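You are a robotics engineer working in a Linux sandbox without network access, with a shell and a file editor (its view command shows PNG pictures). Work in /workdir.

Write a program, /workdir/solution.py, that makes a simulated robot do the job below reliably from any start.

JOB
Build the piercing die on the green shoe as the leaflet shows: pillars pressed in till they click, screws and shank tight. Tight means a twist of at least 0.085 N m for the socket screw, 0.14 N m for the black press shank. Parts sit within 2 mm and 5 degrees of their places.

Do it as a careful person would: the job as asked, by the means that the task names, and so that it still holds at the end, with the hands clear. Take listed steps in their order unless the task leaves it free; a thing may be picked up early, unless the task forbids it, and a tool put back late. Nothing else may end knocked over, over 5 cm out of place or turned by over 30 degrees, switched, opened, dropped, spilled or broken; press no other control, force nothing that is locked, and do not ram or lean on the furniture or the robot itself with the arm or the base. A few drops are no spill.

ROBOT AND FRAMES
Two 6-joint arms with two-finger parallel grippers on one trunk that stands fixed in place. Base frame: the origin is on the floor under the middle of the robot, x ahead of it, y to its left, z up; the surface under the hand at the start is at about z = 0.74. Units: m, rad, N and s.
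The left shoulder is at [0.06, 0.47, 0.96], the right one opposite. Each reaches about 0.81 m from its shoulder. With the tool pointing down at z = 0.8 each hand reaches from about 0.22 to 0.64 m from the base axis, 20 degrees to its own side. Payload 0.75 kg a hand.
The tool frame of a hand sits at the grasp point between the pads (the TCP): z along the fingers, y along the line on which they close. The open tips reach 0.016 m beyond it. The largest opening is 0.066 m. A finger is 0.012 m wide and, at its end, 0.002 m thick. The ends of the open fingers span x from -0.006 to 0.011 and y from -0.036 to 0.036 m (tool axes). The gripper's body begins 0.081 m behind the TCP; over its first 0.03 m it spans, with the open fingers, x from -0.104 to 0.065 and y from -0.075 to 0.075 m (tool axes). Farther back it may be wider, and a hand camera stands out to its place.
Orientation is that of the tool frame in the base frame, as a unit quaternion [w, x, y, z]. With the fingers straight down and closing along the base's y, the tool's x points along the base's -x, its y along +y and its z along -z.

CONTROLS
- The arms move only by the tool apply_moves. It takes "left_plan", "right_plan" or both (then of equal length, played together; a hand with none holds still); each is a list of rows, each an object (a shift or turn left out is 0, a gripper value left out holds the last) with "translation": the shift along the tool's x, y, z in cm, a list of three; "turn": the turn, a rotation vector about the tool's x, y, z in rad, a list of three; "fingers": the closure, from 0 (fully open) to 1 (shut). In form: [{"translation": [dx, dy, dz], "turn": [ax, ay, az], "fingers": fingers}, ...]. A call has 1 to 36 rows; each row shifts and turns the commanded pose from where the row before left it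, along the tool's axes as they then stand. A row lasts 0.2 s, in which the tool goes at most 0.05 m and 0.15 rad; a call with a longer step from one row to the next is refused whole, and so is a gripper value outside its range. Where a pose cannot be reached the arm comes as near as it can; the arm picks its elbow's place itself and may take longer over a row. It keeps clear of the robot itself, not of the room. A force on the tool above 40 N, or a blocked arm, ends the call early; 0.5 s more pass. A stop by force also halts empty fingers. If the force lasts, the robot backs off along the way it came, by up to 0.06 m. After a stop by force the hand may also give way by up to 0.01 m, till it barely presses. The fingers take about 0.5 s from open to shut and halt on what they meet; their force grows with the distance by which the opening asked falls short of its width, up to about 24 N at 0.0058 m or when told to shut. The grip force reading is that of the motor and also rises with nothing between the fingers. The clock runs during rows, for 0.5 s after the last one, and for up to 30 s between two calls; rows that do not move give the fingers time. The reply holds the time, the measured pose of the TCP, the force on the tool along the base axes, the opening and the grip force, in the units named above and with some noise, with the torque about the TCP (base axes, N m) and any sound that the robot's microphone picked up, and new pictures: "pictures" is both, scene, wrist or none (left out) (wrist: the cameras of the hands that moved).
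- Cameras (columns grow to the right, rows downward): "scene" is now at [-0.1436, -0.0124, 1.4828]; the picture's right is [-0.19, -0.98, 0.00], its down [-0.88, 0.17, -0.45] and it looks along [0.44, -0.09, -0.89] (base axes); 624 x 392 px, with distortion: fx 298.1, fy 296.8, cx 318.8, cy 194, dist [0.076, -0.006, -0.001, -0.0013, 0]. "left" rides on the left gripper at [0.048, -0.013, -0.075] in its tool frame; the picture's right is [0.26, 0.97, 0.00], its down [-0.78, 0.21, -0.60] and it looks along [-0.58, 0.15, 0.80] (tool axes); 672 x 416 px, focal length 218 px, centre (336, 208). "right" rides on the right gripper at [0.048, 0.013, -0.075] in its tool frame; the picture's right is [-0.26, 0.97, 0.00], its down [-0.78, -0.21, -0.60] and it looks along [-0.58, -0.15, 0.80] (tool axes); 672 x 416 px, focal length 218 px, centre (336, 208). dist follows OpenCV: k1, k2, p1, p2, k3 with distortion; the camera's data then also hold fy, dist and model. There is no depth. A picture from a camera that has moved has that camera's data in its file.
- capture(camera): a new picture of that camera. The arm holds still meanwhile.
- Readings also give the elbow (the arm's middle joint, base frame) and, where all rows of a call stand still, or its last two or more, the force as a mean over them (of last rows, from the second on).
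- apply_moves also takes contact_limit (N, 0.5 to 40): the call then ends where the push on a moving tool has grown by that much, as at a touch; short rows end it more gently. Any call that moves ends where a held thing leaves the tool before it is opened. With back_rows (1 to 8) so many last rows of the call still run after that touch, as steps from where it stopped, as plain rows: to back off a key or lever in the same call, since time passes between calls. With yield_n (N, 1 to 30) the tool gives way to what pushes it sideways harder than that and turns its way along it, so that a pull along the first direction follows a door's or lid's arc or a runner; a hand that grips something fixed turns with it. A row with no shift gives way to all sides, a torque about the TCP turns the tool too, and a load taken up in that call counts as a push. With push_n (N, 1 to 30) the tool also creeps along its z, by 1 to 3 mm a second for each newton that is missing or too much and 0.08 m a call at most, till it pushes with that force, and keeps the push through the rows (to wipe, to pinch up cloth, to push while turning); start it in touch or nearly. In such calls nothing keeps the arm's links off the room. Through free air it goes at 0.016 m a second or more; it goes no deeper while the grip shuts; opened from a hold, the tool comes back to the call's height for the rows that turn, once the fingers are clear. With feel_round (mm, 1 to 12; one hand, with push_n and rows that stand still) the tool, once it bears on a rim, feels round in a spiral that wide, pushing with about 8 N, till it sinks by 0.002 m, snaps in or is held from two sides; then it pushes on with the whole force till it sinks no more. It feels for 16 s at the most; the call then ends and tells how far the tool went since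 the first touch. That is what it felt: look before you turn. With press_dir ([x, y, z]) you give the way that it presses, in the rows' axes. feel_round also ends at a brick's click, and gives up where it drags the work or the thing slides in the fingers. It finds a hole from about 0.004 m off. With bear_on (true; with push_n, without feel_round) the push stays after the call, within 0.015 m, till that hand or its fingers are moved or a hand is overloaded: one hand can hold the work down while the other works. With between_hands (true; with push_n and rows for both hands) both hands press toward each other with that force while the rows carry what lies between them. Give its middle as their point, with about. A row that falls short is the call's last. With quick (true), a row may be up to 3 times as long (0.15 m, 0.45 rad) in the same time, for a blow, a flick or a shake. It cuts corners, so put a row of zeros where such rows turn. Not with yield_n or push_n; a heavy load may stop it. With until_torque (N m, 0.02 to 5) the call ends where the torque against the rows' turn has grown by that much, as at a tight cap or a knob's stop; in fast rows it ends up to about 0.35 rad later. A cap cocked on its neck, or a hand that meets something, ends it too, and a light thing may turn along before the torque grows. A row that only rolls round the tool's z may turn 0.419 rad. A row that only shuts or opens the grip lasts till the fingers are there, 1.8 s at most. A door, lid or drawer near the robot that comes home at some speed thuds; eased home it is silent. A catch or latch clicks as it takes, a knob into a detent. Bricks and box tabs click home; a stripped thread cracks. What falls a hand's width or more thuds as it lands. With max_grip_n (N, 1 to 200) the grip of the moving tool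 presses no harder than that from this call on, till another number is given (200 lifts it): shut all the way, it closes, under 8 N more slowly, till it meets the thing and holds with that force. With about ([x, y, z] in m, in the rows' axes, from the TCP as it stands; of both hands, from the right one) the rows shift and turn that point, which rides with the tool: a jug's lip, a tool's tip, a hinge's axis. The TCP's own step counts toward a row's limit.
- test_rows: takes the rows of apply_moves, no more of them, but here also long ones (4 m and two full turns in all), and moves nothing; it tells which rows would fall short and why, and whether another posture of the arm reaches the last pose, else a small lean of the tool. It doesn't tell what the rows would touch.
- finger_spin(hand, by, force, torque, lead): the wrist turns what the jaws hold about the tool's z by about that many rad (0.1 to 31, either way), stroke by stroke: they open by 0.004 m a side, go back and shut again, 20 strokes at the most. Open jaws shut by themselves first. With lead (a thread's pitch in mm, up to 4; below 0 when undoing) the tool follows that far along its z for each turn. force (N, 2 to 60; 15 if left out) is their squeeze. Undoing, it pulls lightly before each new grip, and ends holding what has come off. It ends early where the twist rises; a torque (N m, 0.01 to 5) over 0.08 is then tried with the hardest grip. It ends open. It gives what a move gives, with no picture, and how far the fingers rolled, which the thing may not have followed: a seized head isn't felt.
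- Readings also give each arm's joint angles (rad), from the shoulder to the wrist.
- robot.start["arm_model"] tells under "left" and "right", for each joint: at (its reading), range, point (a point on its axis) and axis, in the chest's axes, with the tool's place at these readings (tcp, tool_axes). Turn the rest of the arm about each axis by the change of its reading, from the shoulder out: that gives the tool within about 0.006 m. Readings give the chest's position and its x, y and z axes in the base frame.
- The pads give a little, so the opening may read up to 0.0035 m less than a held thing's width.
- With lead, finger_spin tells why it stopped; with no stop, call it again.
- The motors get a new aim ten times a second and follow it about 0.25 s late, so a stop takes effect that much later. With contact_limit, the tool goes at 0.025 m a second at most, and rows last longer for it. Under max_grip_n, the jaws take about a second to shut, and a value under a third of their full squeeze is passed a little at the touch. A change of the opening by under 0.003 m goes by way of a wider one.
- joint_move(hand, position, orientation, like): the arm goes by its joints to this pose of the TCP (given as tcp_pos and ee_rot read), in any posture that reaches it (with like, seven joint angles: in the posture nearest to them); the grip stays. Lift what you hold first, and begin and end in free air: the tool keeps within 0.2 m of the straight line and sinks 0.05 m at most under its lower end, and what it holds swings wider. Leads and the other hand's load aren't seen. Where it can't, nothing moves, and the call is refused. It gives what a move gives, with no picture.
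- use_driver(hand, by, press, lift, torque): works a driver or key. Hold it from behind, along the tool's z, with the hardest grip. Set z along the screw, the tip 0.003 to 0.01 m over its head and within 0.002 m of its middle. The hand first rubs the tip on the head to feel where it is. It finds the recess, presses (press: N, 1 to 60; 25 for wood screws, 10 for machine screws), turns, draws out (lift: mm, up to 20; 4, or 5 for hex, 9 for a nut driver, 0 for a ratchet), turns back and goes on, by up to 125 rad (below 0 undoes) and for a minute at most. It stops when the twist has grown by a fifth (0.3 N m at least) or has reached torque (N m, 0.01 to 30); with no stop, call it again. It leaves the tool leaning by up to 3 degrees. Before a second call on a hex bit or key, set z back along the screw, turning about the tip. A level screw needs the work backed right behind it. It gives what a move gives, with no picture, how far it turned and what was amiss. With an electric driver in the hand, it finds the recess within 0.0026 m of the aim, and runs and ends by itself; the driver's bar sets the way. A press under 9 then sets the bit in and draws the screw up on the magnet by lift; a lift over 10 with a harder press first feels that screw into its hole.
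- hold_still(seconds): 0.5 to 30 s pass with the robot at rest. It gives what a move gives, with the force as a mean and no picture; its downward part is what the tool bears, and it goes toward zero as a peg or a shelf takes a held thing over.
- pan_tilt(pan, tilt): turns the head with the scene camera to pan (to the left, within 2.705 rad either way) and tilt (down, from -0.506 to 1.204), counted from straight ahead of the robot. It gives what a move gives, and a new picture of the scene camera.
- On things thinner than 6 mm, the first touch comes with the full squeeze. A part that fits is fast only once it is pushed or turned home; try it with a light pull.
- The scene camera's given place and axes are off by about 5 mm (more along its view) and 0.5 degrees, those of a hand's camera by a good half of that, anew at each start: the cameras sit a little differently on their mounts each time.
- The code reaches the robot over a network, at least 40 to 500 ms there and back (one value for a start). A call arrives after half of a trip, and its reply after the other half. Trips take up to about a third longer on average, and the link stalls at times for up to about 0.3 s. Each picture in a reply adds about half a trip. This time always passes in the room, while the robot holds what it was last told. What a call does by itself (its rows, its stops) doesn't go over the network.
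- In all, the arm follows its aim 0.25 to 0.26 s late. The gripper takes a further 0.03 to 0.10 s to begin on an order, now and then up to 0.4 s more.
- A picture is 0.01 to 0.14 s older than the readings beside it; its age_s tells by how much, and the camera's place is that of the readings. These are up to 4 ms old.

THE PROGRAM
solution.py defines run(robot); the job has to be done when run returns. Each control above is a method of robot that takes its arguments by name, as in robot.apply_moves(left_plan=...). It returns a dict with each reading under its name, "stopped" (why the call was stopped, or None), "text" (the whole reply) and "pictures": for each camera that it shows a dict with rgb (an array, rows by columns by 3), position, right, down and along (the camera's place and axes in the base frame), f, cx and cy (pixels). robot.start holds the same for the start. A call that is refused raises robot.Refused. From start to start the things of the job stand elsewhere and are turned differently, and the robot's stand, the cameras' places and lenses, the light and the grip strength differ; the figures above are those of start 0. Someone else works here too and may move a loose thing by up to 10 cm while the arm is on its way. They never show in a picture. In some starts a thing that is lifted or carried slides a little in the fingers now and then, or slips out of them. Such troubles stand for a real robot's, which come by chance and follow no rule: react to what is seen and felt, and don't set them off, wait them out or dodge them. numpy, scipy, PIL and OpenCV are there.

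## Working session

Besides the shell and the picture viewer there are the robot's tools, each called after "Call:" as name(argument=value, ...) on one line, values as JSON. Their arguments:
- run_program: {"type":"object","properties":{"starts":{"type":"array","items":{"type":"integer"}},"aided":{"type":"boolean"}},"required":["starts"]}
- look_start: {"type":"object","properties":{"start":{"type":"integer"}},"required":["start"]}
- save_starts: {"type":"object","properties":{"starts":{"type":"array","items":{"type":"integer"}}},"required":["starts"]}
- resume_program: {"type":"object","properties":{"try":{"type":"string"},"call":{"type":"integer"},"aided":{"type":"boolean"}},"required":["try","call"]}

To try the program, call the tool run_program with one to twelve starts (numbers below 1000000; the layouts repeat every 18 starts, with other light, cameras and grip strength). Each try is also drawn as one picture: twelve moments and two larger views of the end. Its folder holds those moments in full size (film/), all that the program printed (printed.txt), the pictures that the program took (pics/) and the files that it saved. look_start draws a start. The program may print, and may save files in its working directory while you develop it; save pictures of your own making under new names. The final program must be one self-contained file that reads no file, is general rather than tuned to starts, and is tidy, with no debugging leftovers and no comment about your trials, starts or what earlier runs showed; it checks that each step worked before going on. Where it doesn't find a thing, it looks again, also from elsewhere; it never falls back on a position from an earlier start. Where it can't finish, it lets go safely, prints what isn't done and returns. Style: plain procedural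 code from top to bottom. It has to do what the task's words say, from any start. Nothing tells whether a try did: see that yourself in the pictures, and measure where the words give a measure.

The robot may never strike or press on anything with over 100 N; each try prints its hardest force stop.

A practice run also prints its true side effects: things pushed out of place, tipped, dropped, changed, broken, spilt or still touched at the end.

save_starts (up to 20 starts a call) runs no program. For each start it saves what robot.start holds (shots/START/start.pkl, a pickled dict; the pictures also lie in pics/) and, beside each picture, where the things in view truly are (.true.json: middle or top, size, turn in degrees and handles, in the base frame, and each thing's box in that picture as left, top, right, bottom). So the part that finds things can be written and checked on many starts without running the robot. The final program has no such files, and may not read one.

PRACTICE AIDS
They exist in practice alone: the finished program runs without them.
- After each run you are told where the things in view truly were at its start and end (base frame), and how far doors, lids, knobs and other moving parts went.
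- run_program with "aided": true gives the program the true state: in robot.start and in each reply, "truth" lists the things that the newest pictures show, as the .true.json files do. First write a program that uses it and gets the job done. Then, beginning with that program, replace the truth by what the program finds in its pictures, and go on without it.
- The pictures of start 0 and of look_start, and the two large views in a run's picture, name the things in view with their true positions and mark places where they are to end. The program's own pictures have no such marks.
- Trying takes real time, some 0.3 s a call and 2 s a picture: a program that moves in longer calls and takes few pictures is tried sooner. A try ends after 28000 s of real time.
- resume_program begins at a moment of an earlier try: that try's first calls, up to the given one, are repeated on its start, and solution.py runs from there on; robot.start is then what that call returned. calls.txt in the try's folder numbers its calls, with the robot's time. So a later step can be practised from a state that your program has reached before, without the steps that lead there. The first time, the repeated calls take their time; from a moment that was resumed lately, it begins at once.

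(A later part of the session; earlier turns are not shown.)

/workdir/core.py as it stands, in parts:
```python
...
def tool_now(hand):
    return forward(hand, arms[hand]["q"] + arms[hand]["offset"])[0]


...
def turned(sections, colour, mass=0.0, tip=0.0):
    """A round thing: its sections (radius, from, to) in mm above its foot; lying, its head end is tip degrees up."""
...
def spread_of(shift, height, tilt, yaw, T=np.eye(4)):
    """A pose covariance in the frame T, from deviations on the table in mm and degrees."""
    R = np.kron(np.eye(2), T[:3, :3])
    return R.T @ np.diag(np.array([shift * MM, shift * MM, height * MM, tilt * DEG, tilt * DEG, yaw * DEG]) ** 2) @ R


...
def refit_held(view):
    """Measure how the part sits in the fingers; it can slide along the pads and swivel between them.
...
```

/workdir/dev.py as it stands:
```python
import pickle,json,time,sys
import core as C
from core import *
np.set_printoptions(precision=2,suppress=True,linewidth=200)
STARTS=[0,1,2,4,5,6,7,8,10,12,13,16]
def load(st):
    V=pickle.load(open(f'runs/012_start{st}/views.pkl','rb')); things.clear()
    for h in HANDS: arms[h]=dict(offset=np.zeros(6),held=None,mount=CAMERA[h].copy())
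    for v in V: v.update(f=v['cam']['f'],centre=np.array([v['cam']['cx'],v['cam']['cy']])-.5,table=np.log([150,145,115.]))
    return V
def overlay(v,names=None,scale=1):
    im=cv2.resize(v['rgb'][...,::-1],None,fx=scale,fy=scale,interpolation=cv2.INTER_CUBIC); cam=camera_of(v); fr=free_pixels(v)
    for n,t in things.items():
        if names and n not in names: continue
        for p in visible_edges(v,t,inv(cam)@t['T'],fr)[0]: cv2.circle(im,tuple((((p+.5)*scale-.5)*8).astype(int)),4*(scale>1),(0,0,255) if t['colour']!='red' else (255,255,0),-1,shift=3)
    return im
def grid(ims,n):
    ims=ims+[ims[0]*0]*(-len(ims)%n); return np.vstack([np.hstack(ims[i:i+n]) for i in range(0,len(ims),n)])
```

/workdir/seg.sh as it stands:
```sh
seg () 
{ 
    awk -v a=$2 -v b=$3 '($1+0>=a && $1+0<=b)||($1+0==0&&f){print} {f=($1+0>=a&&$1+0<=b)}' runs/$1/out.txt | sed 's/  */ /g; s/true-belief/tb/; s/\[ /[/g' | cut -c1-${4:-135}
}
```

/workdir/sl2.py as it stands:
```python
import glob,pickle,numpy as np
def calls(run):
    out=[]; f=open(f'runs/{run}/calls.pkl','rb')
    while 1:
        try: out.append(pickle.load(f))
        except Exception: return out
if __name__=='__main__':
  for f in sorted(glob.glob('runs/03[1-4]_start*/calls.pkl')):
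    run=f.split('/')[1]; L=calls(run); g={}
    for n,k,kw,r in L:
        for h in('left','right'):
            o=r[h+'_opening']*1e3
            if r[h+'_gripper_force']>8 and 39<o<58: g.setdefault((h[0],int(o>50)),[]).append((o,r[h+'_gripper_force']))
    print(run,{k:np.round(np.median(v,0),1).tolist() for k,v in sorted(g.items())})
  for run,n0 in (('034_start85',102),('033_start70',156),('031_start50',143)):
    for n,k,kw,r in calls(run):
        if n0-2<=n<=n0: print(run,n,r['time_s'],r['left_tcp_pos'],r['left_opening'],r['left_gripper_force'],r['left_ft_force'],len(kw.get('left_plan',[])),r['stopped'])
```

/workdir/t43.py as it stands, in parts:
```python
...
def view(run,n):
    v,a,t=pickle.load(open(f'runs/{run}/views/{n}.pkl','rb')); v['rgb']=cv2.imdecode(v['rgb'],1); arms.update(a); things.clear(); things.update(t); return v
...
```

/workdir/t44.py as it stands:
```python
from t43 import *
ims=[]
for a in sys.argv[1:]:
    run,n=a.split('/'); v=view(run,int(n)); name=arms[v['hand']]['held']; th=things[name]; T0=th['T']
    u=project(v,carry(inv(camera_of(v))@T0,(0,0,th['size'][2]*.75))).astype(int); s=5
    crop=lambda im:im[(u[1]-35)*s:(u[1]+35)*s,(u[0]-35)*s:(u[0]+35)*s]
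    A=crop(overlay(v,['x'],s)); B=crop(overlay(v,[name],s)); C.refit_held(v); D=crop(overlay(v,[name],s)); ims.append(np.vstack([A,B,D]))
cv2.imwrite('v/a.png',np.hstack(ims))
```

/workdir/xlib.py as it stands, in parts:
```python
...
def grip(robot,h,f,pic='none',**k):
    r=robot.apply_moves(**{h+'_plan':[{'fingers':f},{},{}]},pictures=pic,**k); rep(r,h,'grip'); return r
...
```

```bash
cd /workdir && sed -n '108,120p;346,430p' src/e_map.py; cat lost.py; cat exp_punch.py; cat stub.py
```

```text
def cover(views, thing, T):
    """By how many pixels a round thing at T covers more of the sifted colour than of anything else."""
    total = 0
    for view in views:
        corners, shape = carry(inv(camera_of(view)) @ T, thing["hull"]), np.zeros(view["rgb"].shape[:2], np.uint8)
        if corners[:, 2].min() > 0.04:
            for section in project(view, corners).reshape(-1, 16, 2):
                cv2.fillConvexPoly(shape, cv2.convexHull((section * 8).astype(np.int32)), 1, shift=3)
            total += view["layers"][shape > 0].sum(0) @ [1, -0.5] / 255
    return total



def footprints():
    """Two maps of the table: how many cells high things stand on it, and where a hand could get at a fallen part."""
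    def cells(points):
        return cv2.convexHull(((points[..., :2] - CORNER) / CELL).round().astype(np.int32))

    heights, area, reach = np.zeros((3, *CELLS[::-1]), np.float32)
    hulls = [carry(thing["T"], thing["hull"]) for name, thing in things.items() if name not in ("leaflet", "base")]
    for hull in sorted(hulls, key=lambda hull: hull[:, 2].max()):
        cv2.fillConvexPoly(heights, cells(hull), (hull[:, 2].max() - TABLE) / CELL)
    cv2.fillConvexPoly(area, cells(table_top["rim"]), 1)
    behind = carry(things["leaflet"]["T"], [(x, y, 0) for x in (-0.23, 0.23) for y in (-0.02, 0.3)])
    for shoulder in SHOULDER.values():
        cv2.circle(reach, cells(shoulder[None])[0, 0].tolist(), int(0.76 / CELL), 1, -1)
    return heights, cv2.fillConvexPoly(area * reach, cells(behind), 0)


def filling(thing):
    """Points spread through a thing, counted from its middle."""
    length, width, height = thing["size"]
    if "sections" not in thing:
        return np.array([(x * length, y * width, 0)
                         for x in np.linspace(-0.48, 0.48, 13) for y in np.linspace(-0.45, 0.45, 6)])
    return np.array([(0.7 * radius * np.cos(angle), 0.7 * radius * np.sin(angle), z - height / 2)
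                     for radius, low, high in thing["sections"] for z in np.arange(low + 0.5 * MM, high, height / 16)
                     for angle in np.arange(4) * np.pi / 2 + 300 * z])


def fullest_pose(grid, heights, thing):
    """The pose in which a thing fills most of a grid's colour and rests on something; and how much it fills."""
    points, round_ = filling(thing), "sections" in thing
    cells = np.argwhere(grid >= 0.5 * grid.max())
    odds = grid[tuple(cells.T)].astype(float) ** 4 + 1e-9
    middles = np.r_[CORNER, TABLE] + CELL * cells[random.choice(len(cells), 8000, p=odds / odds.sum()), ::-1]
    angles = random.normal(size=(8000, 3)) * [0.35 * (not round_), 0.15 * (not round_), 3]
    if round_:
        ways = [0, np.pi / 2 - thing["tip"], np.pi * (len(thing["sections"]) > 1)]
        angles[:, 1] = random.choice(ways, 8000, p=[0.1, 0.8, 0.1])
    turns = Rotation.from_euler("xyz", angles)
    for scale in 0.7 ** np.arange(10):
        R = turns.as_matrix()
        placed = middles[:, None] + points @ R.transpose(0, 2, 1)
        x, y, z = np.rint((placed - np.r_[CORNER, TABLE]) / CELL).astype(int).T
        x, y = x.clip(0, CELLS[0] - 1), y.clip(0, CELLS[1] - 1)
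        unlikely = np.maximum(-z.min(0), 0) + np.maximum((z - heights[y, x]).min(0) - 3, 0)
        on_edge = np.maximum(0.7 - R[:, 2, 2], 0) * (not round_)
        scores = grid[z.clip(0, len(grid) - 1), y, x].mean(0) - 0.05 * unlikely - on_edge
        best = np.repeat(np.argsort(-scores)[:80], 20)
        noise = scale * random.normal(size=(1600, 6)) * (np.arange(1600) % 20 > 0)[:, None]
        middles = middles[best] + 0.1 * thing["size"].max() * noise[:, :3]
        turns = Rotation.from_rotvec(0.25 * noise[:, 3:] * [not round_, not round_, 1]) * turns[best]
    return pose(middles[0], turns[0].as_rotvec()) @ pose((0, 0, -thing["size"][2] / 2)), scores.max()


def fallen_poses(views, thing, apart):
    """Poses in which the pictures show a thing, apart from all others or anywhere, scored by colour and by edges."""
    colour, round_, cells = thing["colour"], "sections" in thing, int(thing["size"].max() / CELL / 2)
    alike = [other for other in things.values() if other["colour"] == colour or {other["colour"], colour} <= set(GREYS)]
    views, (heights, area) = sifted(views, colour, None if apart else alike * round_), footprints()
    if apart:
        area *= cv2.dilate(heights, np.ones((11, 11))) == 0
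    grid = np.array([ground_map(views, [TABLE + CELL * level]) for level in range(2 * cells + 2 if apart else LEVELS)])
    grid = area * (grid - [cv2.GaussianBlur(layer, (0, 0), thing["size"][1] / CELL) for layer in grid])
    level = np.arange(len(grid))[:, None, None]
    highest = cv2.dilate(heights, np.ones((cells, cells))) + 2 * cells * round_ + 12
    grid *= (level >= heights * round_) & (level < highest)
    found = []
    for _ in range(6):
        T, filled = fullest_pose(grid, heights, thing)
        column, row = ((centre_of(dict(thing, T=T))[:2] - CORNER) / CELL).astype(int)
        grid[:, max(row - cells // 2, 0):row + cells // 2, max(column - cells // 2, 0):column + cells // 2] *= 0.3
        lowest = carry(T, thing["hull"])[:, 2].min() - TABLE
        settled = round_ and lowest < 0.006
        if filled < 0.25:
            continue
        if settled and abs(T[2, 2]) < 0.3:
            T, score = locate_lying(views, thing, centre_of(dict(thing, T=T))[:2], np.arctan2(T[1, 2], T[0, 2]))
        else:
            T = raised(T, -lowest * settled)
            T, score = locate(views, thing, T, spread_of(3, *((0.7, 0.3) if settled else (3, 4)), 4, T), 6)
        found.append((T, score + 0.4 * (filled - 0.3)))
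    return found


"""offline test of look_for on logged losses"""
import glob,sys,os,copy
from dev import *
from sl2 import calls
TRUE={'blue plate':'pressure plate','punch':'piercing punch'}
def load_lost(f):
    run=f.split('/')[1]; name,places,a,t,tt,n=pickle.load(open(f,'rb'))
    arms.update(a); things.clear(); things.update(t); table_top.update(tt)
    ns=sorted(int(os.path.basename(g)[:-4]) for g in glob.glob(f'runs/{run}/views/*.pkl')); ns=[k for k in ns if k>n][:24]
    if len(ns)<24: return None
    V=[]
    for k in ns:
        v=pickle.load(open(f'runs/{run}/views/{k}.pkl','rb'))[0]; v['rgb']=cv2.imdecode(v['rgb'],1); V.append(v)
    kind=TRUE.get(kind_of(name),kind_of(name)); tr={}
    for k,_,_,r in calls(run):
        if k in ns:
            for x in r.get('truth',[]):
                if kind in x['name']: tr[x['name'],tuple(np.round(x['centre'],2))]=x
    others=[centre_of(th) for k,th in things.items() if k!=name and kind_of(k)==kind_of(name)]
    tr=[x for x in tr.values() if all(np.linalg.norm(o-x['centre'])>.012 for o in others)]
    return name,places,V,tr
if __name__=='__main__':
    of=C.fallen_poses; seen=[]
    def ff(*a): r=of(*a); seen.append(sorted([round(float(s),2) for T,s in r])[::-1]); return r
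    C.fallen_poses=ff
    fs=[f for a in sys.argv[1:] for f in sorted(glob.glob(f'runs/{a}.pkl'))]
    for f in fs:
        L=load_lost(f)
        if not L: continue
        name,places,V,tr=L; C.survey=lambda again:V; t0=time.time()
        try: C.look_for(name,places,0); c=centre_of(things[name]); o='err %s tilt %.0f yaw %.0f'%(np.round(min([(c-x['centre'])*1e3 for x in tr],key=np.linalg.norm,default=c*1e3)),np.arccos(things[name]['T'][2,2])/DEG,heading(things[name]['T'])/DEG)
        except Trouble as e: o=str(e)
        print(f[5:-4],name,[(np.round(np.array(x['centre'])*1e3).astype(int).tolist(),x.get('tilt_deg',x.get('tilt')),x.get('turn_deg',x.get('yaw'))) for x in tr][:2],o,seen,'%.0fs'%(time.time()-t0),flush=True); seen.clear()
import sys; sys.path.insert(0,'/workdir')
import harness as Hn, core as C, numpy as np
from core import *
def run(robot):
    of=C.feed; off=[np.zeros(2)]
    def feed(hand,S,entry):
        y=tool_now(hand)[:3,1]; x=np.cross(y,(0,0,1)); d=(off[0][0]*x+off[0][1]*y)*MM; d[2]=0; off[0]=np.zeros(2)
        return of(hand,pose(d)@S,entry)
    C.feed=feed
    def do_step(kind,seat,early):
        seat=seat_at(*seat); name='punch 4'
        for o in [(0,0),(1,0),(-1,0),(2,0),(-2,0),(0,1.5),(0,-1.5),(1.5,1.5),(-1.5,-1.5),(1.5,-1.5),(-1.5,1.5),(0,0)]:
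            off[0]=np.array(o,float); Hn.P('TRIAL',o); Hn.S['t_step']=Hn.S['t'] or 1e9
            try:
                way=C.best_way(name,raised(seat,early*MM)); C.pick_up(way); C.set_down(way['hand'],way['target']@about_z(way['spins'][1]),True); C.off_seat(name,seat)
            except Trouble as e: Hn.P('TROUBLE',e); C.put_aside()
    C.do_step=do_step
    Hn.go(robot,resume=('037_start122',515),until=10)
import sys; sys.path.insert(0,'/workdir')
import harness
def run(robot): harness.go(robot)
```

```bash
cd /workdir && . seg.sh; seg 045_start178 580 783 128 | sed 's/ tz.*o/ o/; s/ yaw.*//' | grep -v "draw_out\|feed right\|feed left" | head -120
```

```text
 580 1248 fit die s0.87 n224 [0. 0.6 -0. ] tb [1.4 2.4 11. ] z
 580 1248 fit punch plate s0.93 n261 [-0.5 -0.2 0.2 -0.5 0.2 -0.1] tb [1.9 2.5 -0.2] z[0.812, 0.822] tilt 0
 580 1248 = off_seat 0.2
 580 1248 = off_seat 0.2
 580 1248 == STATE step 9 punch
 580 1248 bring punch 4 [49.5 0. 38. ] 0.5 None
 580 1248 pick_up punch 4 left c0.8 lean 15
 586 1275 fit punch 4 s0.72 n44 [0.1 -0.5 -0. 0. -0. 0. ] tb [1.6 2.7 0. ] z[0.75, 0.804] tilt 0
 590 1282 = move [-213. 218.2 32.4] tilt 0.2 F[0. -0. -8.] o11.7
 591 1284 = move [-212.8 218.8 54.6] tilt 0.2 F[0. -0. -7.] o11.7
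 592 1285 held punch 4 0.69 0.70 0.70 [1.1 1.2 0.1 1.3 -0.3 0. ] tb [1.2 1.4 -0.4] z[0.795, 0.849] tilt 3
 592 1285 set_down left [49.5 0. 38.5] True
 595 1292 held punch 4 0.76 0.76 0.76 [-0. -0.2 -0. 0.3 -0.1 -0. ] tb [2.5 -0.4 -3.8] z[0.839, 0.894] tilt 2
 595 1292 fit die s0.78 n330 [-0.5 0.9 -0.1] tb [1.9 1.5 11. ] z
 596 1295 = trim [49.5 -0. 84.6] tilt 0.1 F[-0. -3. 4.] o11.7
 597 1296 = dip 5.6 [48.5 -0.9 78.9] tilt 0.4 F[-0. 0. 4.] o11.7
 598 1297 = dip 4.0 [45.8 -2.2 72.7] tilt 1.3 F[-11. 16. -1.] o11.7
 599 1299 = move [48.6 0.3 64.4] tilt 0.2 F[2. -2. 6.] o11.7
 600 1300 = move [48.7 -0.2 56.9] tilt 0.2 F[3. -1. 6.] o11.7
 601 1302 = move [48.6 0.1 50.4] tilt 0.2 F[2. -2. 6.] o11.7
 602 1303 = move [49. 0. 45.8] tilt 0.1 F[2. -1. 10.] o11.7
 603 1304 = move [49.7 0.9 45.3] tilt 0.3 F[1. 1. 14.] o11.7
 604 1309 = stir 2.0 2.5 [48.9 0.6 45. ] tilt 0.2 F[-5. 8. 5.] o11.7
 605 1310 = move [49.5 0.7 44.9] tilt 0.2 F[-1. 4. 12.] o11.7
 606 1316 = stir 2.5 2.5 [48.7 -0. 43.9] tilt 0.3 F[-0. 1. 6.] o11.7
 607 1318 = move [49.9 1. 43.6] tilt 0.3 F[-0. 2. 13.] o11.7
 607 1318 = feed 5.1
 608 1320 = move [50.4 2.4 67.7] tilt 0.5 F[3. -3. -6.] o11.7
 609 1322 = move [49.9 1.3 90.5] tilt 0.4 F[1. 0. -7.] o11.7
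 610 1323 = move [49.7 0.8 98.7] tilt 0.3 F[0. 0. -7.] o11.7
 613 1329 held punch 4 0.71 0.76 0.76 [-2.7 1.8 1.8 -0.9 2.7 -0.1] tb [2.3 0.5 -3.1] z[0.841, 0.896] tilt 5
 613 1329 fit die s0.79 n331 [0.4 0.2 0.1] tb [1.5 1.3 11. ] z
 616 1333 = trim [50.6 0.4 85.3] tilt 0.1 F[8. -13. -2.] o11.7
 617 1335 = dip 6.3 [49. -0.4 77.4] tilt 0.7 F[-8. 14. 0.] o11.7
 618 1336 = dip 4.0 [48.5 -1.6 73.1] tilt 0.9 F[-6. 9. 0.] o11.7
 619 1338 = move [50.3 0.9 67.3] tilt 0.1 F[0. -2. 7.] o11.7
 620 1339 = move [51.1 0.6 60.5] tilt 0.2 F[2. -3. 4.] o11.7
 621 1340 = move [51.1 0.7 55.8] tilt 0.1 F[2. -2. 7.] o11.7
 622 1342 = move [51.1 0.7 53.2] tilt 0.1 F[2. -2. 10.] o11.7
 623 1346 = stir 2.0 2.5 [49.1 -0.7 48.8] tilt 0.5 F[1. 0. 2.] o11.7
 624 1348 = move [50.2 -0.2 45. ] tilt 0.2 F[-1. 1. 12.] o11.7
 625 1349 = move [51.2 0.6 44.4] tilt 0.1 F[-1. 0. 15.] o11.7
 626 1355 = stir 2.5 2.5 [50.5 0.2 44.2] tilt 0.1 F[-1. -2. 7.] o11.7
 627 1356 = move [51.1 0.7 44.1] tilt 0.1 F[-3. 4. 12.] o11.7
 627 1356 = feed 5.6
 628 1358 = move [50.5 1.9 68.6] tilt 0.1 F[4. -6. -6.] o11.7
 629 1360 = move [50.6 0.9 92.4] tilt 0.4 F[1. -1. -7.] o11.7
 632 1365 held punch 4 0.74 0.76 0.76 [0.9 -0. 0.2 0.4 -0.2 0. ] tb [0.6 2.5 -1.8] z[0.839, 0.894] tilt 5
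 632 1365 fit die s0.78 n321 [0. -0.1 -0.2] tb [1.5 1.3 11. ] z
 634 1368 = trim [48.6 0.3 83.5] tilt 0.1 F[2. -4. 6.] o11.7
 635 1370 = dip 4.5 [49.2 0.9 83.3] tilt 0.3 F[-5. 11. 4.] o11.7
 636 1373 = stir 1.5 2.5 [48.6 0.4 83.3] tilt 0.1 F[-4. 8. 4.] o11.7
 637 1375 = dip 4.0 [48.6 0.4 83.2] tilt 0.1 F[-7. 13. 3.] o11.7
 638 1379 = stir 2.0 2.5 [49. 0.1 83.2] tilt 0.4 F[3. -4. 10.] o11.7
 639 1381 = dip 4.0 [49. 0.1 83.2] tilt 0.4 F[-1. 3. 7.] o11.7
 639 1381 = feed 44.7
 640 1382 = move [49.6 -0.7 97.9] tilt 0.4 F[0. 0. -8.] o11.7
 643 1388 held punch 4 0.74 0.77 0.78 [-2.7 4. 1. -0.4 4.7 -0.1] tb [1.3 0.7 -1.9] z[0.843, 0.898] tilt 6
 643 1388 fit die s0.78 n321 [-0.1 -0. 0. ] tb [1.6 1.4 11. ] z
 644 1391 = trim [49. 0.1 82.4] tilt 0.4 F[12. -18. -1.] o11.7
 645 1392 = dip 3.4 [48.1 -1.8 76.7] tilt 0.5 F[-6. 11. -0.] o11.7
 646 1394 = move [50.4 -0.2 68.6] tilt 0.2 F[1. -4. 5.] o11.7
 647 1395 = move [50.4 0.9 64.9] tilt 0.4 F[-1. -1. 8.] o11.7
 648 1396 = move [50.1 0.5 57.4] tilt 0.3 F[2. -2. 5.] o11.7
 649 1398 = move [49.6 0. 49.1] tilt 0.3 F[1. 1. 4.] o11.7
 650 1400 = move [50.7 0.8 44.9] tilt 0.5 F[-3. 7. 8.] o11.7
 651 1401 = move [50.9 0.6 43.9] tilt 0.7 F[-1. 2. 12.] o11.7
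 652 1406 = stir 2.0 2.5 [50.3 0.4 42.5] tilt 0.6 F[2. -4. 6.] o11.7
 653 1408 = move [50.4 0.8 42.6] tilt 0.6 F[-8. 14. 7.] o11.7
 654 1414 = stir 2.5 2.5 [50.7 0.9 42.5] tilt 0.5 F[-4. 9. 7.] o11.7
 655 1415 = move [50.9 0.7 42.5] tilt 0.5 F[-10. 16. 9.] o11.7
 655 1415 = feed 4.0
 656 1416 = move [50.6 1.5 65.9] tilt 0.6 F[-0. 0. -8.] o11.7
 657 1418 = move [51.7 0.3 89.4] tilt 1.0 F[1. 0. -7.] o11.7
 658 1420 = move [49.9 2.9 99.4] tilt 0.9 F[1. 1. -8.] o11.7
 661 1425 held punch 4 0.73 0.77 0.77 [-0.6 0.8 -0.1 -0.2 0.8 0. ] tb [2. 0.5 -1.5] z[0.843, 0.898] tilt 2
 661 1425 fit die s0.84 n320 [-0.2 -0.1 0.1] tb [1.7 1.5 11. ] z
 664 1429 = trim [52.2 2.3 83.7] tilt 0.4 F[-6. 11. 3.] o11.7
 665 1430 = dip 4.7 [54.1 2.8 82.1] tilt 0.9 F[2. -3. 5.] o11.7
 666 1434 = stir 1.5 2.5 [52. 2.3 78.2] tilt 0.3 F[-3. 3. 3.] o11.7
 667 1435 = dip 4.0 [53.1 2.5 75.6] tilt 0.4 F[-2. 2. 4.] o11.7
 668 1437 = move [51.8 1.6 65.4] tilt 0.2 F[-2. 5. 3.] o11.7
 669 1438 = move [51.6 1.3 57.4] tilt 0.1 F[-0. 1. 6.] o11.7
 670 1439 = move [54.2 3. 55.5] tilt 0.7 F[2. -2. 11.] o11.7
 671 1444 = stir 2.0 2.5 [52.2 1.9 53.3] tilt 0.3 F[-4. 7. 5.] o11.7
 672 1446 = move [53.2 2.9 52.4] tilt 0.6 F[-2. 4. 13.] o11.7
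 673 1452 = stir 2.5 2.5 [50.5 0.5 46.2] tilt 0.1 F[-1. 4. 5.] o11.7
 674 1453 = move [52.4 1.5 43.1] tilt 0.4 F[-4. 8. 13.] o11.7
 675 1454 = move [52.7 1.9 42.9] tilt 0.4 F[-14. 25. 10.] o11.7
 675 1454 = feed 4.4
 676 1456 = move [52.7 2.8 64.7] tilt 0.4 F[1. -0. -8.] o11.7
 677 1458 = move [53.8 2.8 87.1] tilt 0.9 F[-1. 0. -8.] o11.7
 678 1460 = move [53.6 1.9 97.2] tilt 0.7 F[0. -0. -8.] o11.7
 681 1465 held punch 4 0.70 0.76 0.76 [-2.3 3.6 1.2 -0.4 4.2 -0. ] tb [1.2 1.6 -1.5] z[0.839, 0.894] tilt 5
 681 1465 fit die s0.82 n343 [0.3 -0.3 -0.1] tb [1.5 1.8 11. ] z
 684 1470 = trim [46.6 -1.7 84.2] tilt 0.2 F[6. -11. -4.] o11.7
 685 1471 = dip 5.2 [47.2 -2.1 83.6] tilt 0.1 F[-4. 7. 5.] o11.7
 686 1475 = stir 1.5 2.5 [47. -1.9 80.5] tilt 0.1 F[-8. 14. 0.] o11.7
 687 1476 = dip 4.0 [47.2 -2. 78.1] tilt 0.2 F[2. -3. 6.] o11.7
 688 1478 = dip 4.0 [46.1 -2.6 74.8] tilt 0.6 F[-4. 8. 1.] o11.7
 689 1479 = move [47.2 -1.9 66.8] tilt 0.3 F[1. -3. 6.] o11.7
 690 1481 = move [47.9 -1. 61.3] tilt 0.2 F[1. -3. 5.] o11.7
 691 1482 = move [48. -1.1 55.5] tilt 0.4 F[2. -3. 5.] o11.7
 692 1484 = move [48.1 -1. 50. ] tilt 0.5 F[-3. 6. 5.] o11.7
 693 1485 = move [48.2 -0.9 44.1] tilt 0.3 F[-7. 12. 4.] o11.7
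 694 1486 = move [49.5 -0.3 43.3] tilt 0.7 F[-3. 3. 12.] o11.7
 695 1491 = stir 2.0 2.5 [49. -0.6 43.6] tilt 0.4 F[-2. 3. 7.] o11.7
 696 1492 = move [50. -0.2 43.5] tilt 0.8 F[-1. 1. 12.] o11.7
 697 1498 = stir 2.5 2.5 [49.7 -0.4 43.6] tilt 0.5 F[2. -3. 8.] o11.7
 698 1500 = move [50.2 -0.1 43.5] tilt 0.8 F[1. -1. 12.] o11.7
 698 1500 = feed 5.0
 699 1502 = move [49.9 0.7 66.5] tilt 0.9 F[1. 0. -9.] o11.7
 700 1503 = move [50.8 1.5 90. ] tilt 1.0 F[3. -4. -7.] o11.7
 701 1504 = move [49.8 -0.3 97.6] tilt 0.7 F[0. 0. -8.] o11.7
punch 4 does not go in
 701 1504 set_down left [575.3 204.8 750. ] False
 704 1512 held punch 4 0.79 0.79 0.79 [0. 0.3 -0. 0.1 0. 0. ] tb [-0.2 2.6 1.3] z[0.799, 0.853] tilt 0
 707 1516 = trim [-211.7 220.1 41.5] tilt 0.7 F[4. -3. 4.] o11.7
 708 1517 = dip 5.0 [-212.5 219.8 37.5] tilt 0.5 F[1. -3. 4.] o11.7
 709 1521 = stir 1.5 2.5 [-213.9 218. 32.4] tilt 0.3 F[-5. 2. 4.] o11.7
```

```bash
cd /workdir && . seg.sh; seg 045_start178 709 783 128 | sed 's/ tz.*o/ o/; s/ yaw.*//' | grep  "held\|= feed\|pick_up\|fit punch"; sed -i 's/th\[.size.\]\[2\]\*.75/th["size"][2]*.62/; s/-35)/-50)/g; s/+35)/+50)/g; s/s=5/s=4/' t44.py; sed -i "s/name=arms\[v\['hand'\]\]\['held'\];/name=arms[v['hand']]['held']; things[name].update(KINDS[kind_of(name)]);/; s/np.vstack(\[A,B,D\])/np.vstack([A,D])/" t44.py; python t44.py 045_start178/592 045_start178/595 045_start178/632 045_start178/704
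```

```text
 712 1526 = feed -1.4
 716 1532 fit punch 4 s0.78 n50 [-0.1 -0.8 -0. 0.2 -0.2 -0. ] tb [1.9 2.1 0. ] z[0.75, 0.804] tilt 0
 716 1532 pick_up punch 4 left c0.8 lean 15
 719 1539 fit punch 4 s0.75 n47 [0. 0.5 -0.1 -0. -0. -0. ] tb [1.9 1.6 0.1] z[0.75, 0.804] tilt 0
 727 1552 held punch 4 0.75 0.77 0.77 [1.1 0.6 -0.2 1. -0.6 0. ] tb [1. 1.1 -0.3] z[0.796, 0.851] tilt 3
 730 1560 held punch 4 0.77 0.75 0.74 [0.2 -0.4 -0.1 0.3 -0.3 -0. ] tb [2. -0.2 -3.1] z[0.839, 0.893] tilt 2
 742 1585 = feed 3.4
 748 1595 held punch 4 0.73 0.78 0.80 [-3.1 2.9 2.8 -1. 3.7 -0.1] tb [2.5 0.6 -2. ] z[0.842, 0.898] tilt 5
 763 1628 = feed 4.8
 769 1638 held punch 4 0.74 0.83 [-2.7 4.8 2. -0.1 5.4 -0. ] tb [1.7 1. -2.5] z[0.836, 0.892] tilt 6
 782 1667 = feed 6.2
```

View /workdir/v/a.png

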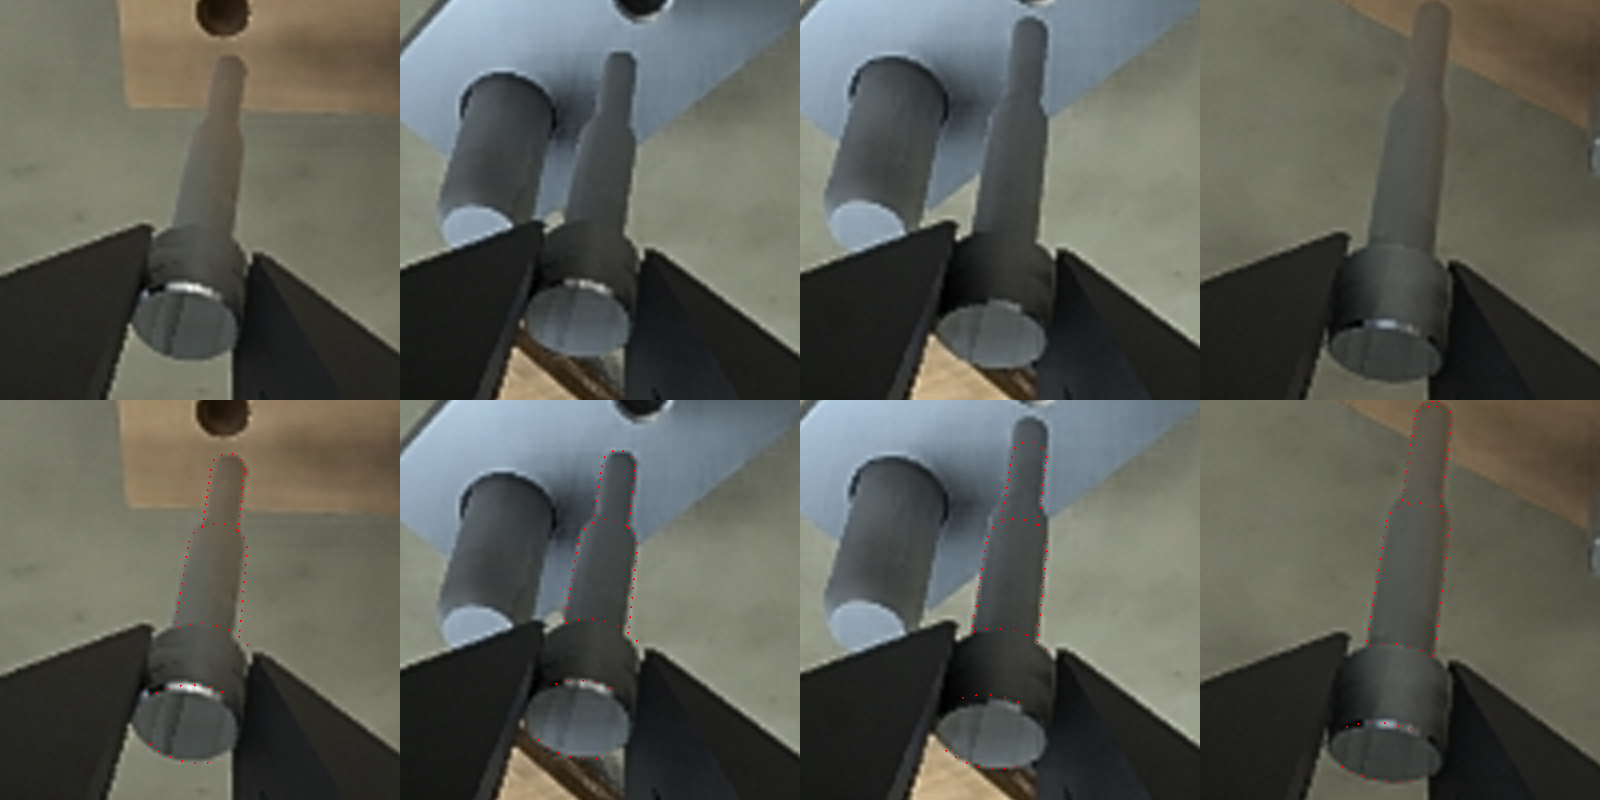

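```bash
cd /workdir && cat > t74.py <<'EOF'
"""free die fit at hover against the truth and the feed's outcome"""
from t43 import *
from multiprocessing import Pool
def cases(kind,pat):
    for f in sorted(glob.glob(f'runs/{pat}_start*/out.txt')):
        run=f.split('/')[1]; c=None; k=0; seated=False
        for l in open(f):
            if 'set_down' in l: k=0; seated='True' in l
            m=re.search(r'^\s*(\d+).*held (%s)(?: \d)? ([\d. ]+)\[(.*?)\] true-belief \[(.*?)\].*tilt (\d+)'%kind,l)
            if m and seated: c=dict(run=run,n=int(m.group(1)),tb=np.array(m.group(5).split(),float),tilt=int(m.group(6)),stirs=0,ch=np.array(m.group(4).split(),float))
            if c and '= stir' in l: c['stirs']+=1
            if c and '= feed' in l: c['feed']=float(l.split()[-1]); c['k']=k; k+=1; yield c; c=None
def one(c):
    v=view(c['run'],c['n']); r=fit(v,die(),spread_of(1.5,1.5,.25,.6)); r2=fit(v,die(),spread_of(3,3,1.5,.6),r['T'])
    T=r2['T']; y=tool_now(v['hand'])[:3,1]; x=np.cross(y,(0,0,1))
    c.update(z1=(r['T'][2,3]-TABLE)*1e3,z2=(T[2,3]-TABLE)*1e3,tx=T[:3,2]@x/DEG,ty=T[:3,2]@y/DEG,s1=r['score'],s2=r2['score'],hand=v['hand'],q=v['q'])
    return c
if __name__=='__main__':
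    with Pool(2) as p: R=p.map(one,[c for c in cases(sys.argv[1],'04[345]') if os.path.exists(f"runs/{c['run']}/views/{c['n']}.pkl")])
    F=[c for c in R if c['k']==0]
    A=np.array([(c['tb'][2],c['z1'],c['z2'],c['feed'],np.hypot(c['tx'],c['ty']),c['tilt'],c['stirs']) for c in F])
    print(len(F),'first tries failed',(A[:,3]>3).sum()); np.set_printoptions(precision=2)
    ok=A[:,3]<3; print('mean',A[ok].mean(0),'sd',A[ok].std(0)); print(np.corrcoef(A[ok].T))
    for c in R:
        if c['feed']>3 or abs(c['tb'][2])>2 or np.hypot(c['tx'],c['ty'])>1.5: print(c['run'][:3],c['run'][9:],c['n'],c['k'],c['hand'][0],'tbz %.1f z1 %.1f z2 %.1f tilt %d (%.1f %.1f) s %.2f %.2f stirs %d feed %.1f'%(c['tb'][2],c['z1'],c['z2'],c['tilt'],c['tx'],c['ty'],c['s1'],c['s2'],c['stirs'],c['feed']))
EOF
OMP_NUM_THREADS=1 python t74.py punch
```

```text
135 first tries failed 4
mean [-0.01  0.27  0.25  0.21  0.54  0.73  0.53] sd [1.38 0.88 1.15 0.87 0.37 0.63 0.81]
[[ 1.   -0.71 -0.59 -0.46  0.2  -0.19 -0.26]
 [-0.71  1.    0.87  0.39 -0.14  0.14  0.24]
 [-0.59  0.87  1.    0.37 -0.09  0.11  0.25]
 [-0.46  0.39  0.37  1.   -0.15  0.2   0.51]
 [ 0.2  -0.14 -0.09 -0.15  1.   -0.3  -0.09]
 [-0.19  0.14  0.11  0.2  -0.3   1.    0.15]
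 [-0.26  0.24  0.25  0.51 -0.09  0.15  1.  ]]
043 145 530 0 l tbz -0.2 z1 -0.0 z2 -0.1 tilt 1 (0.7 0.3) s 0.76 0.77 stirs 4 feed 3.5
043 145 678 0 l tbz 0.1 z1 -0.5 z2 -0.7 tilt 0 (1.1 -1.9) s 0.77 0.68 stirs 0 feed -1.0
043 152 488 0 l tbz 3.5 z1 -2.2 z2 -2.9 tilt 1 (0.2 0.2) s 0.76 0.74 stirs 0 feed -0.8
043 152 517 0 l tbz 2.7 z1 -1.8 z2 -2.8 tilt 0 (-0.2 -0.1) s 0.78 0.82 stirs 0 feed -1.5
043 152 544 0 l tbz 2.5 z1 -1.9 z2 -2.2 tilt 1 (0.1 -0.0) s 0.72 0.73 stirs 0 feed -0.1
043 152 574 0 l tbz 2.8 z1 -0.3 z2 -0.7 tilt 1 (0.3 -0.4) s 0.79 0.81 stirs 0 feed 0.6
043 161 526 0 l tbz -2.6 z1 2.1 z2 2.3 tilt 0 (-0.4 0.3) s 0.80 0.80 stirs 2 feed 0.5
043 161 554 0 l tbz -2.8 z1 1.7 z2 1.8 tilt 3 (0.0 -0.2) s 0.84 0.84 stirs 1 feed 0.7
043 161 585 0 l tbz -3.0 z1 1.8 z2 1.8 tilt 3 (0.0 0.2) s 0.77 0.77 stirs 1 feed 0.9
043 161 616 0 l tbz -2.2 z1 1.2 z2 1.3 tilt 2 (-0.1 0.5) s 0.86 0.86 stirs 0 feed 1.0
044 152 627 0 l tbz 2.5 z1 -3.4 z2 -4.6 tilt 1 (-0.0 0.4) s 0.70 0.67 stirs 0 feed -1.6
044 152 658 0 l tbz 2.4 z1 -2.1 z2 -2.9 tilt 1 (0.1 -0.4) s 0.77 0.77 stirs 0 feed -1.1
044 152 686 0 l tbz 3.2 z1 -1.5 z2 -1.5 tilt 2 (0.1 -0.6) s 0.69 0.69 stirs 0 feed -0.4
044 152 718 0 l tbz 2.4 z1 -0.5 z2 -0.5 tilt 1 (0.1 -1.0) s 0.82 0.83 stirs 2 feed 0.2
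044 160 574 0 l tbz -2.9 z1 2.0 z2 2.0 tilt 1 (-0.2 -0.1) s 0.80 0.81 stirs 2 feed 1.8
044 160 608 0 l tbz -2.3 z1 1.2 z2 1.2 tilt 1 (0.1 0.4) s 0.81 0.81 stirs 2 feed 1.5
044 160 637 0 l tbz -2.3 z1 1.5 z2 1.0 tilt 1 (-0.0 0.2) s 0.76 0.76 stirs 3 feed 1.7
044 160 672 0 l tbz -2.9 z1 1.6 z2 2.3 tilt 1 (-0.3 -0.5) s 0.86 0.85 stirs 2 feed 2.2
044 167 549 0 r tbz -0.6 z1 1.1 z2 1.5 tilt 1 (-0.0 -1.2) s 0.86 0.86 stirs 2 feed 3.3
044 167 568 1 r tbz 0.1 z1 0.6 z2 1.3 tilt 3 (0.0 -2.4) s 0.85 0.85 stirs 2 feed -2.9
044 173 531 0 l tbz -0.5 z1 0.2 z2 0.4 tilt 0 (-0.3 -1.6) s 0.78 0.78 stirs 0 feed -0.3
045 170 528 0 l tbz 3.0 z1 -0.7 z2 -0.6 tilt 1 (0.1 -0.6) s 0.80 0.81 stirs 1 feed 0.3
045 170 560 0 l tbz 3.3 z1 -1.7 z2 -1.9 tilt 0 (-0.4 -1.5) s 0.78 0.81 stirs 0 feed 0.9
045 170 586 0 l tbz 3.2 z1 -1.4 z2 -1.3 tilt 0 (-0.3 -1.0) s 0.74 0.76 stirs 0 feed 0.7
045 170 616 0 l tbz 2.3 z1 -1.2 z2 -1.2 tilt 1 (0.2 -0.9) s 0.78 0.80 stirs 0 feed -0.7
045 178 595 0 l tbz -3.8 z1 1.7 z2 1.8 tilt 2 (-0.5 -1.6) s 0.78 0.78 stirs 2 feed 5.1
045 178 613 1 l tbz -3.1 z1 1.5 z2 1.7 tilt 5 (0.1 -1.5) s 0.79 0.79 stirs 2 feed 5.6
045 178 632 2 l tbz -1.8 z1 1.6 z2 1.7 tilt 5 (-0.6 -0.8) s 0.78 0.79 stirs 2 feed 44.7
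045 178 643 3 l tbz -1.9 z1 1.7 z2 1.8 tilt 6 (-0.4 -1.4) s 0.77 0.78 stirs 2 feed 4.0
045 178 661 4 l tbz -1.5 z1 1.5 z2 1.6 tilt 2 (-0.0 -0.4) s 0.84 0.84 stirs 3 feed 4.4
045 178 681 5 l tbz -1.5 z1 1.7 z2 1.7 tilt 5 (-0.6 -0.5) s 0.82 0.82 stirs 3 feed 5.0
045 178 730 0 l tbz -3.1 z1 1.8 z2 2.0 tilt 2 (-0.2 -1.0) s 0.81 0.81 stirs 2 feed 3.4
045 178 748 1 l tbz -2.0 z1 1.8 z2 1.9 tilt 5 (-0.1 -1.2) s 0.78 0.78 stirs 3 feed 4.8
045 178 769 2 l tbz -2.5 z1 1.6 z2 1.7 tilt 6 (-0.3 -0.6) s 0.86 0.86 stirs 2 feed 6.2
```

```bash
cd /workdir && cat > t75.py <<'EOF'
"""scan a round part's model on logged held views (first look after the pick-up and the first hover)"""
from t43 import *
from multiprocessing import Pool
def seqs(kind,pat):
    out=[]
    for f in sorted(glob.glob(f'runs/{pat}_start*/out.txt')):
        run=f.split('/')[1]; cur=None
        for l in open(f):
            if 'pick_up' in l: cur=[]; out.append(cur)
            m=re.search(r'^\s*(\d+).*held (%s)(?: \d)? ([\d. ]+)\[(.*?)\] true-belief \[(.*?)\].*tilt (\d+)'%kind,l)
            if m and len(cur)<2 and os.path.exists(f"runs/{run}/views/{m.group(1)}.pkl"): cur.append((run,int(m.group(1)),int(m.group(6))))
    return [c for c in out if len(c)==2]
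def one(a):
    c,model=a; grip=None; rows=[]
    for run,n,tilt in c:
        v=view(run,n); arm=arms[v['hand']]; th=things[arm['held']]; th.update(turned(model,th['colour'],th['mass']))
        if grip is not None: arm['grip']=grip; th['T']=tool_now(v['hand'])@grip
        else: g0=arm['grip']
        sc=[]; f=C.fit
        def ff(*a): r=f(*a); sc.append(r['score']); return r
        C.fit=ff; C.refit_held(v); C.fit=f; grip=arm['grip']
        rows+=[max(sc),tilt-np.arccos(min(1,th['T'][2,2]))/DEG,grip[1,2]/DEG]
    return rows
def ev(SEQ,model,p):
    E=np.array(p.map(one,[(c,model) for c in SEQ])); np.set_printoptions(precision=2)
    k=[i for i,c in enumerate(SEQ) if c[0][0]=='045_start178']
    print(model,'score %.3f %.3f'%(E[:,0].mean(),E[:,3].mean()),'tilt rms %.2f %.2f'%tuple(np.sqrt((E[:,[1,4]].clip(-4,4)**2).mean(0))),'roll sd %.2f'%E[:,5].std(),E[k][:,[2,5]].ravel(),flush=True)
    return E
if __name__=='__main__':
    SEQ=seqs('punch','04[45]'); print(len(SEQ))
    with Pool(2) as p:
        for m in eval(sys.argv[1]): ev(SEQ,m,p)
EOF
OMP_NUM_THREADS=1 python t75.py "[[(1.8,0,1),(2.5,1,21),(4,21,44),(6.3,44,54)],[(1.8,0,1),(2.3,1,21),(3.8,21,44),(6.3,44,54)],[(1.8,0,1),(2.3,1,23),(3.8,23,44),(6.3,44,54)],[(1.8,0,1),(2.3,1,23),(3.6,23,44),(6.3,44,54)],[(1.8,0,1),(2.3,1,23),(3.8,23,44),(6.1,44,54)],[(1.8,0,1),(2.3,1,23),(3.8,23,44),(6.3,44,53.5),(5.8,45,54)],[(1.8,0,1),(2.3,1,23),(3.8,23,44),(5.9,44,54)],[(2.3,0,23),(3.8,23,44),(6.1,44,54)]]"
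```

```text
94
[(1.8, 0, 1), (2.5, 1, 21), (4, 21, 44), (6.3, 44, 54)] score 0.741 0.820 tilt rms 0.63 0.68 roll sd 0.44 [-1.32 -1.62 -1.03 -1.37]
[(1.8, 0, 1), (2.3, 1, 21), (3.8, 21, 44), (6.3, 44, 54)] score 0.782 0.852 tilt rms 0.58 0.55 roll sd 0.52 [-1.5  -2.08 -1.47 -1.94]
[(1.8, 0, 1), (2.3, 1, 23), (3.8, 23, 44), (6.3, 44, 54)] score 0.759 0.815 tilt rms 0.66 0.57 roll sd 0.53 [-1.55 -2.06 -1.46 -1.92]
[(1.8, 0, 1), (2.3, 1, 23), (3.6, 23, 44), (6.3, 44, 54)] score 0.766 0.811 tilt rms 0.62 0.60 roll sd 0.51 [-1.58 -2.06 -1.38 -1.71]
[(1.8, 0, 1), (2.3, 1, 23), (3.8, 23, 44), (6.1, 44, 54)] score 0.755 0.815 tilt rms 0.67 0.60 roll sd 0.54 [-1.65 -2.26 -1.54 -1.98]
[(1.8, 0, 1), (2.3, 1, 23), (3.8, 23, 44), (6.3, 44, 53.5), (5.8, 45, 54)] score 0.733 0.768 tilt rms 0.63 0.55 roll sd 0.57 [-1.86 -2.51 -1.64 -2.04]
[(1.8, 0, 1), (2.3, 1, 23), (3.8, 23, 44), (5.9, 44, 54)] score 0.742 0.798 tilt rms 0.68 0.65 roll sd 0.52 [-1.65 -2.29 -1.39 -1.89]
[(2.3, 0, 23), (3.8, 23, 44), (6.1, 44, 54)] score 0.751 0.805 tilt rms 0.64 0.74 roll sd 0.53 [-1.63 -2.34 -1.49 -2.03]
```

```bash
cd /workdir && cat > t76.py <<'EOF'
from t75 import *
if __name__=='__main__':
    SEQ=seqs('punch','04[45]'); SEQ=[c for i,c in enumerate(SEQ) if i%2==0 or c[0][0]=='045_start178']
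    x=[1.8,2.3,21,3.8,44,6.3,54,1]; st=[.3,.15,.7,.15,.6,.15,.4,.7]
    mk=lambda x:[(x[0],0,x[7]),(x[1],x[7],x[2]),(x[3],x[2],x[4]),(x[5],x[4],x[6])]
    with Pool(2) as p:
        def f(x): E=ev(SEQ,mk([round(a,2) for a in x]),p); return E[:,[0,3]].mean()
        best=f(x)
        for i in (3,1,2,4,5,6,0):
            for s in (-1,1):
                moved=False
                while True:
                    y=list(x); y[i]+=s*st[i]; b=f(y)
                    if b>best+.001: best,x,moved=b,y,True
                    else: break
                if moved: break
        print(x,best)
EOF
time OMP_NUM_THREADS=1 python t76.py | cut -c1-150
```

```text
[(1.8, 0, 1), (2.3, 1, 21), (3.8, 21, 44), (6.3, 44, 54)] score 0.787 0.844 tilt rms 0.54 0.63 roll sd 0.59 [-1.5  -2.08 -1.47 -1.94]
[(1.8, 0, 1), (2.3, 1, 21), (3.65, 21, 44), (6.3, 44, 54)] score 0.785 0.844 tilt rms 0.60 0.67 roll sd 0.59 [-1.56 -2.1  -1.43 -1.82]
[(1.8, 0, 1), (2.3, 1, 21), (3.95, 21, 44), (6.3, 44, 54)] score 0.779 0.836 tilt rms 0.58 0.68 roll sd 0.50 [-1.48 -1.91 -1.28 -1.6 ]
[(1.8, 0, 1), (2.15, 1, 21), (3.8, 21, 44), (6.3, 44, 54)] score 0.803 0.849 tilt rms 0.62 0.60 roll sd 0.54 [-1.42 -1.98 -1.32 -1.79]
[(1.8, 0, 1), (2.0, 1, 21), (3.8, 21, 44), (6.3, 44, 54)] score 0.801 0.830 tilt rms 0.64 0.61 roll sd 0.48 [-1.29 -1.95 -1.18 -1.62]
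[(1.8, 0, 1), (2.15, 1, 20.3), (3.8, 20.3, 44), (6.3, 44, 54)] score 0.810 0.858 tilt rms 0.62 0.60 roll sd 0.56 [-1.45 -2.14 -1.33 -1.79]
[(1.8, 0, 1), (2.15, 1, 19.6), (3.8, 19.6, 44), (6.3, 44, 54)] score 0.811 0.863 tilt rms 0.58 0.61 roll sd 0.56 [-1.46 -2.12 -1.32 -1.78]
[(1.8, 0, 1), (2.15, 1, 18.9), (3.8, 18.9, 44), (6.3, 44, 54)] score 0.800 0.855 tilt rms 0.59 0.62 roll sd 0.55 [-1.49 -2.14 -1.32 -1.77]
[(1.8, 0, 1), (2.15, 1, 19.6), (3.8, 19.6, 43.4), (6.3, 43.4, 54)] score 0.788 0.838 tilt rms 0.64 0.57 roll sd 0.56 [-1.44 -2.15 -1.37 -1.8 ]
[(1.8, 0, 1), (2.15, 1, 19.6), (3.8, 19.6, 44.6), (6.3, 44.6, 54)] score 0.814 0.863 tilt rms 0.56 0.64 roll sd 0.58 [-1.67 -2.42 -1.43 -1.89]
[(1.8, 0, 1), (2.15, 1, 19.6), (3.8, 19.6, 44), (6.15, 44, 54)] score 0.809 0.861 tilt rms 0.62 0.57 roll sd 0.59 [-1.56 -2.25 -1.36 -1.84]
[(1.8, 0, 1), (2.15, 1, 19.6), (3.8, 19.6, 44), (6.45, 44, 54)] score 0.801 0.850 tilt rms 0.58 0.62 roll sd 0.54 [-1.36 -2.07 -1.37 -1.8 ]
[(1.8, 0, 1), (2.15, 1, 19.6), (3.8, 19.6, 44), (6.3, 44, 53.6)] score 0.813 0.865 tilt rms 0.64 0.58 roll sd 0.57 [-1.53 -2.27 -1.4  -1.84]
[(1.8, 0, 1), (2.15, 1, 19.6), (3.8, 19.6, 44), (6.3, 44, 53.2)] score 0.811 0.856 tilt rms 0.64 0.57 roll sd 0.58 [-1.6  -2.35 -1.41 -1.79]
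[(1.5, 0, 1), (2.15, 1, 19.6), (3.8, 19.6, 44), (6.3, 44, 53.6)] score 0.811 0.858 tilt rms 0.59 0.59 roll sd 0.56 [-1.34 -2.2  -1.38 -1.85]
[(2.1, 0, 1), (2.15, 1, 19.6), (3.8, 19.6, 44), (6.3, 44, 53.6)] score 0.821 0.871 tilt rms 0.57 0.57 roll sd 0.61 [-1.65 -2.38 -1.51 -1.92]
[(2.4, 0, 1), (2.15, 1, 19.6), (3.8, 19.6, 44), (6.3, 44, 53.6)] score 0.811 0.867 tilt rms 0.53 0.62 roll sd 0.60 [-1.68 -2.44 -1.46 -2.03]
[2.1, 2.15, 19.6, 3.8, 44, 6.3, 53.6, 1] 0.8457416020093428
real	0m41.812s
user	1m10.171s
sys	0m8.960s
```

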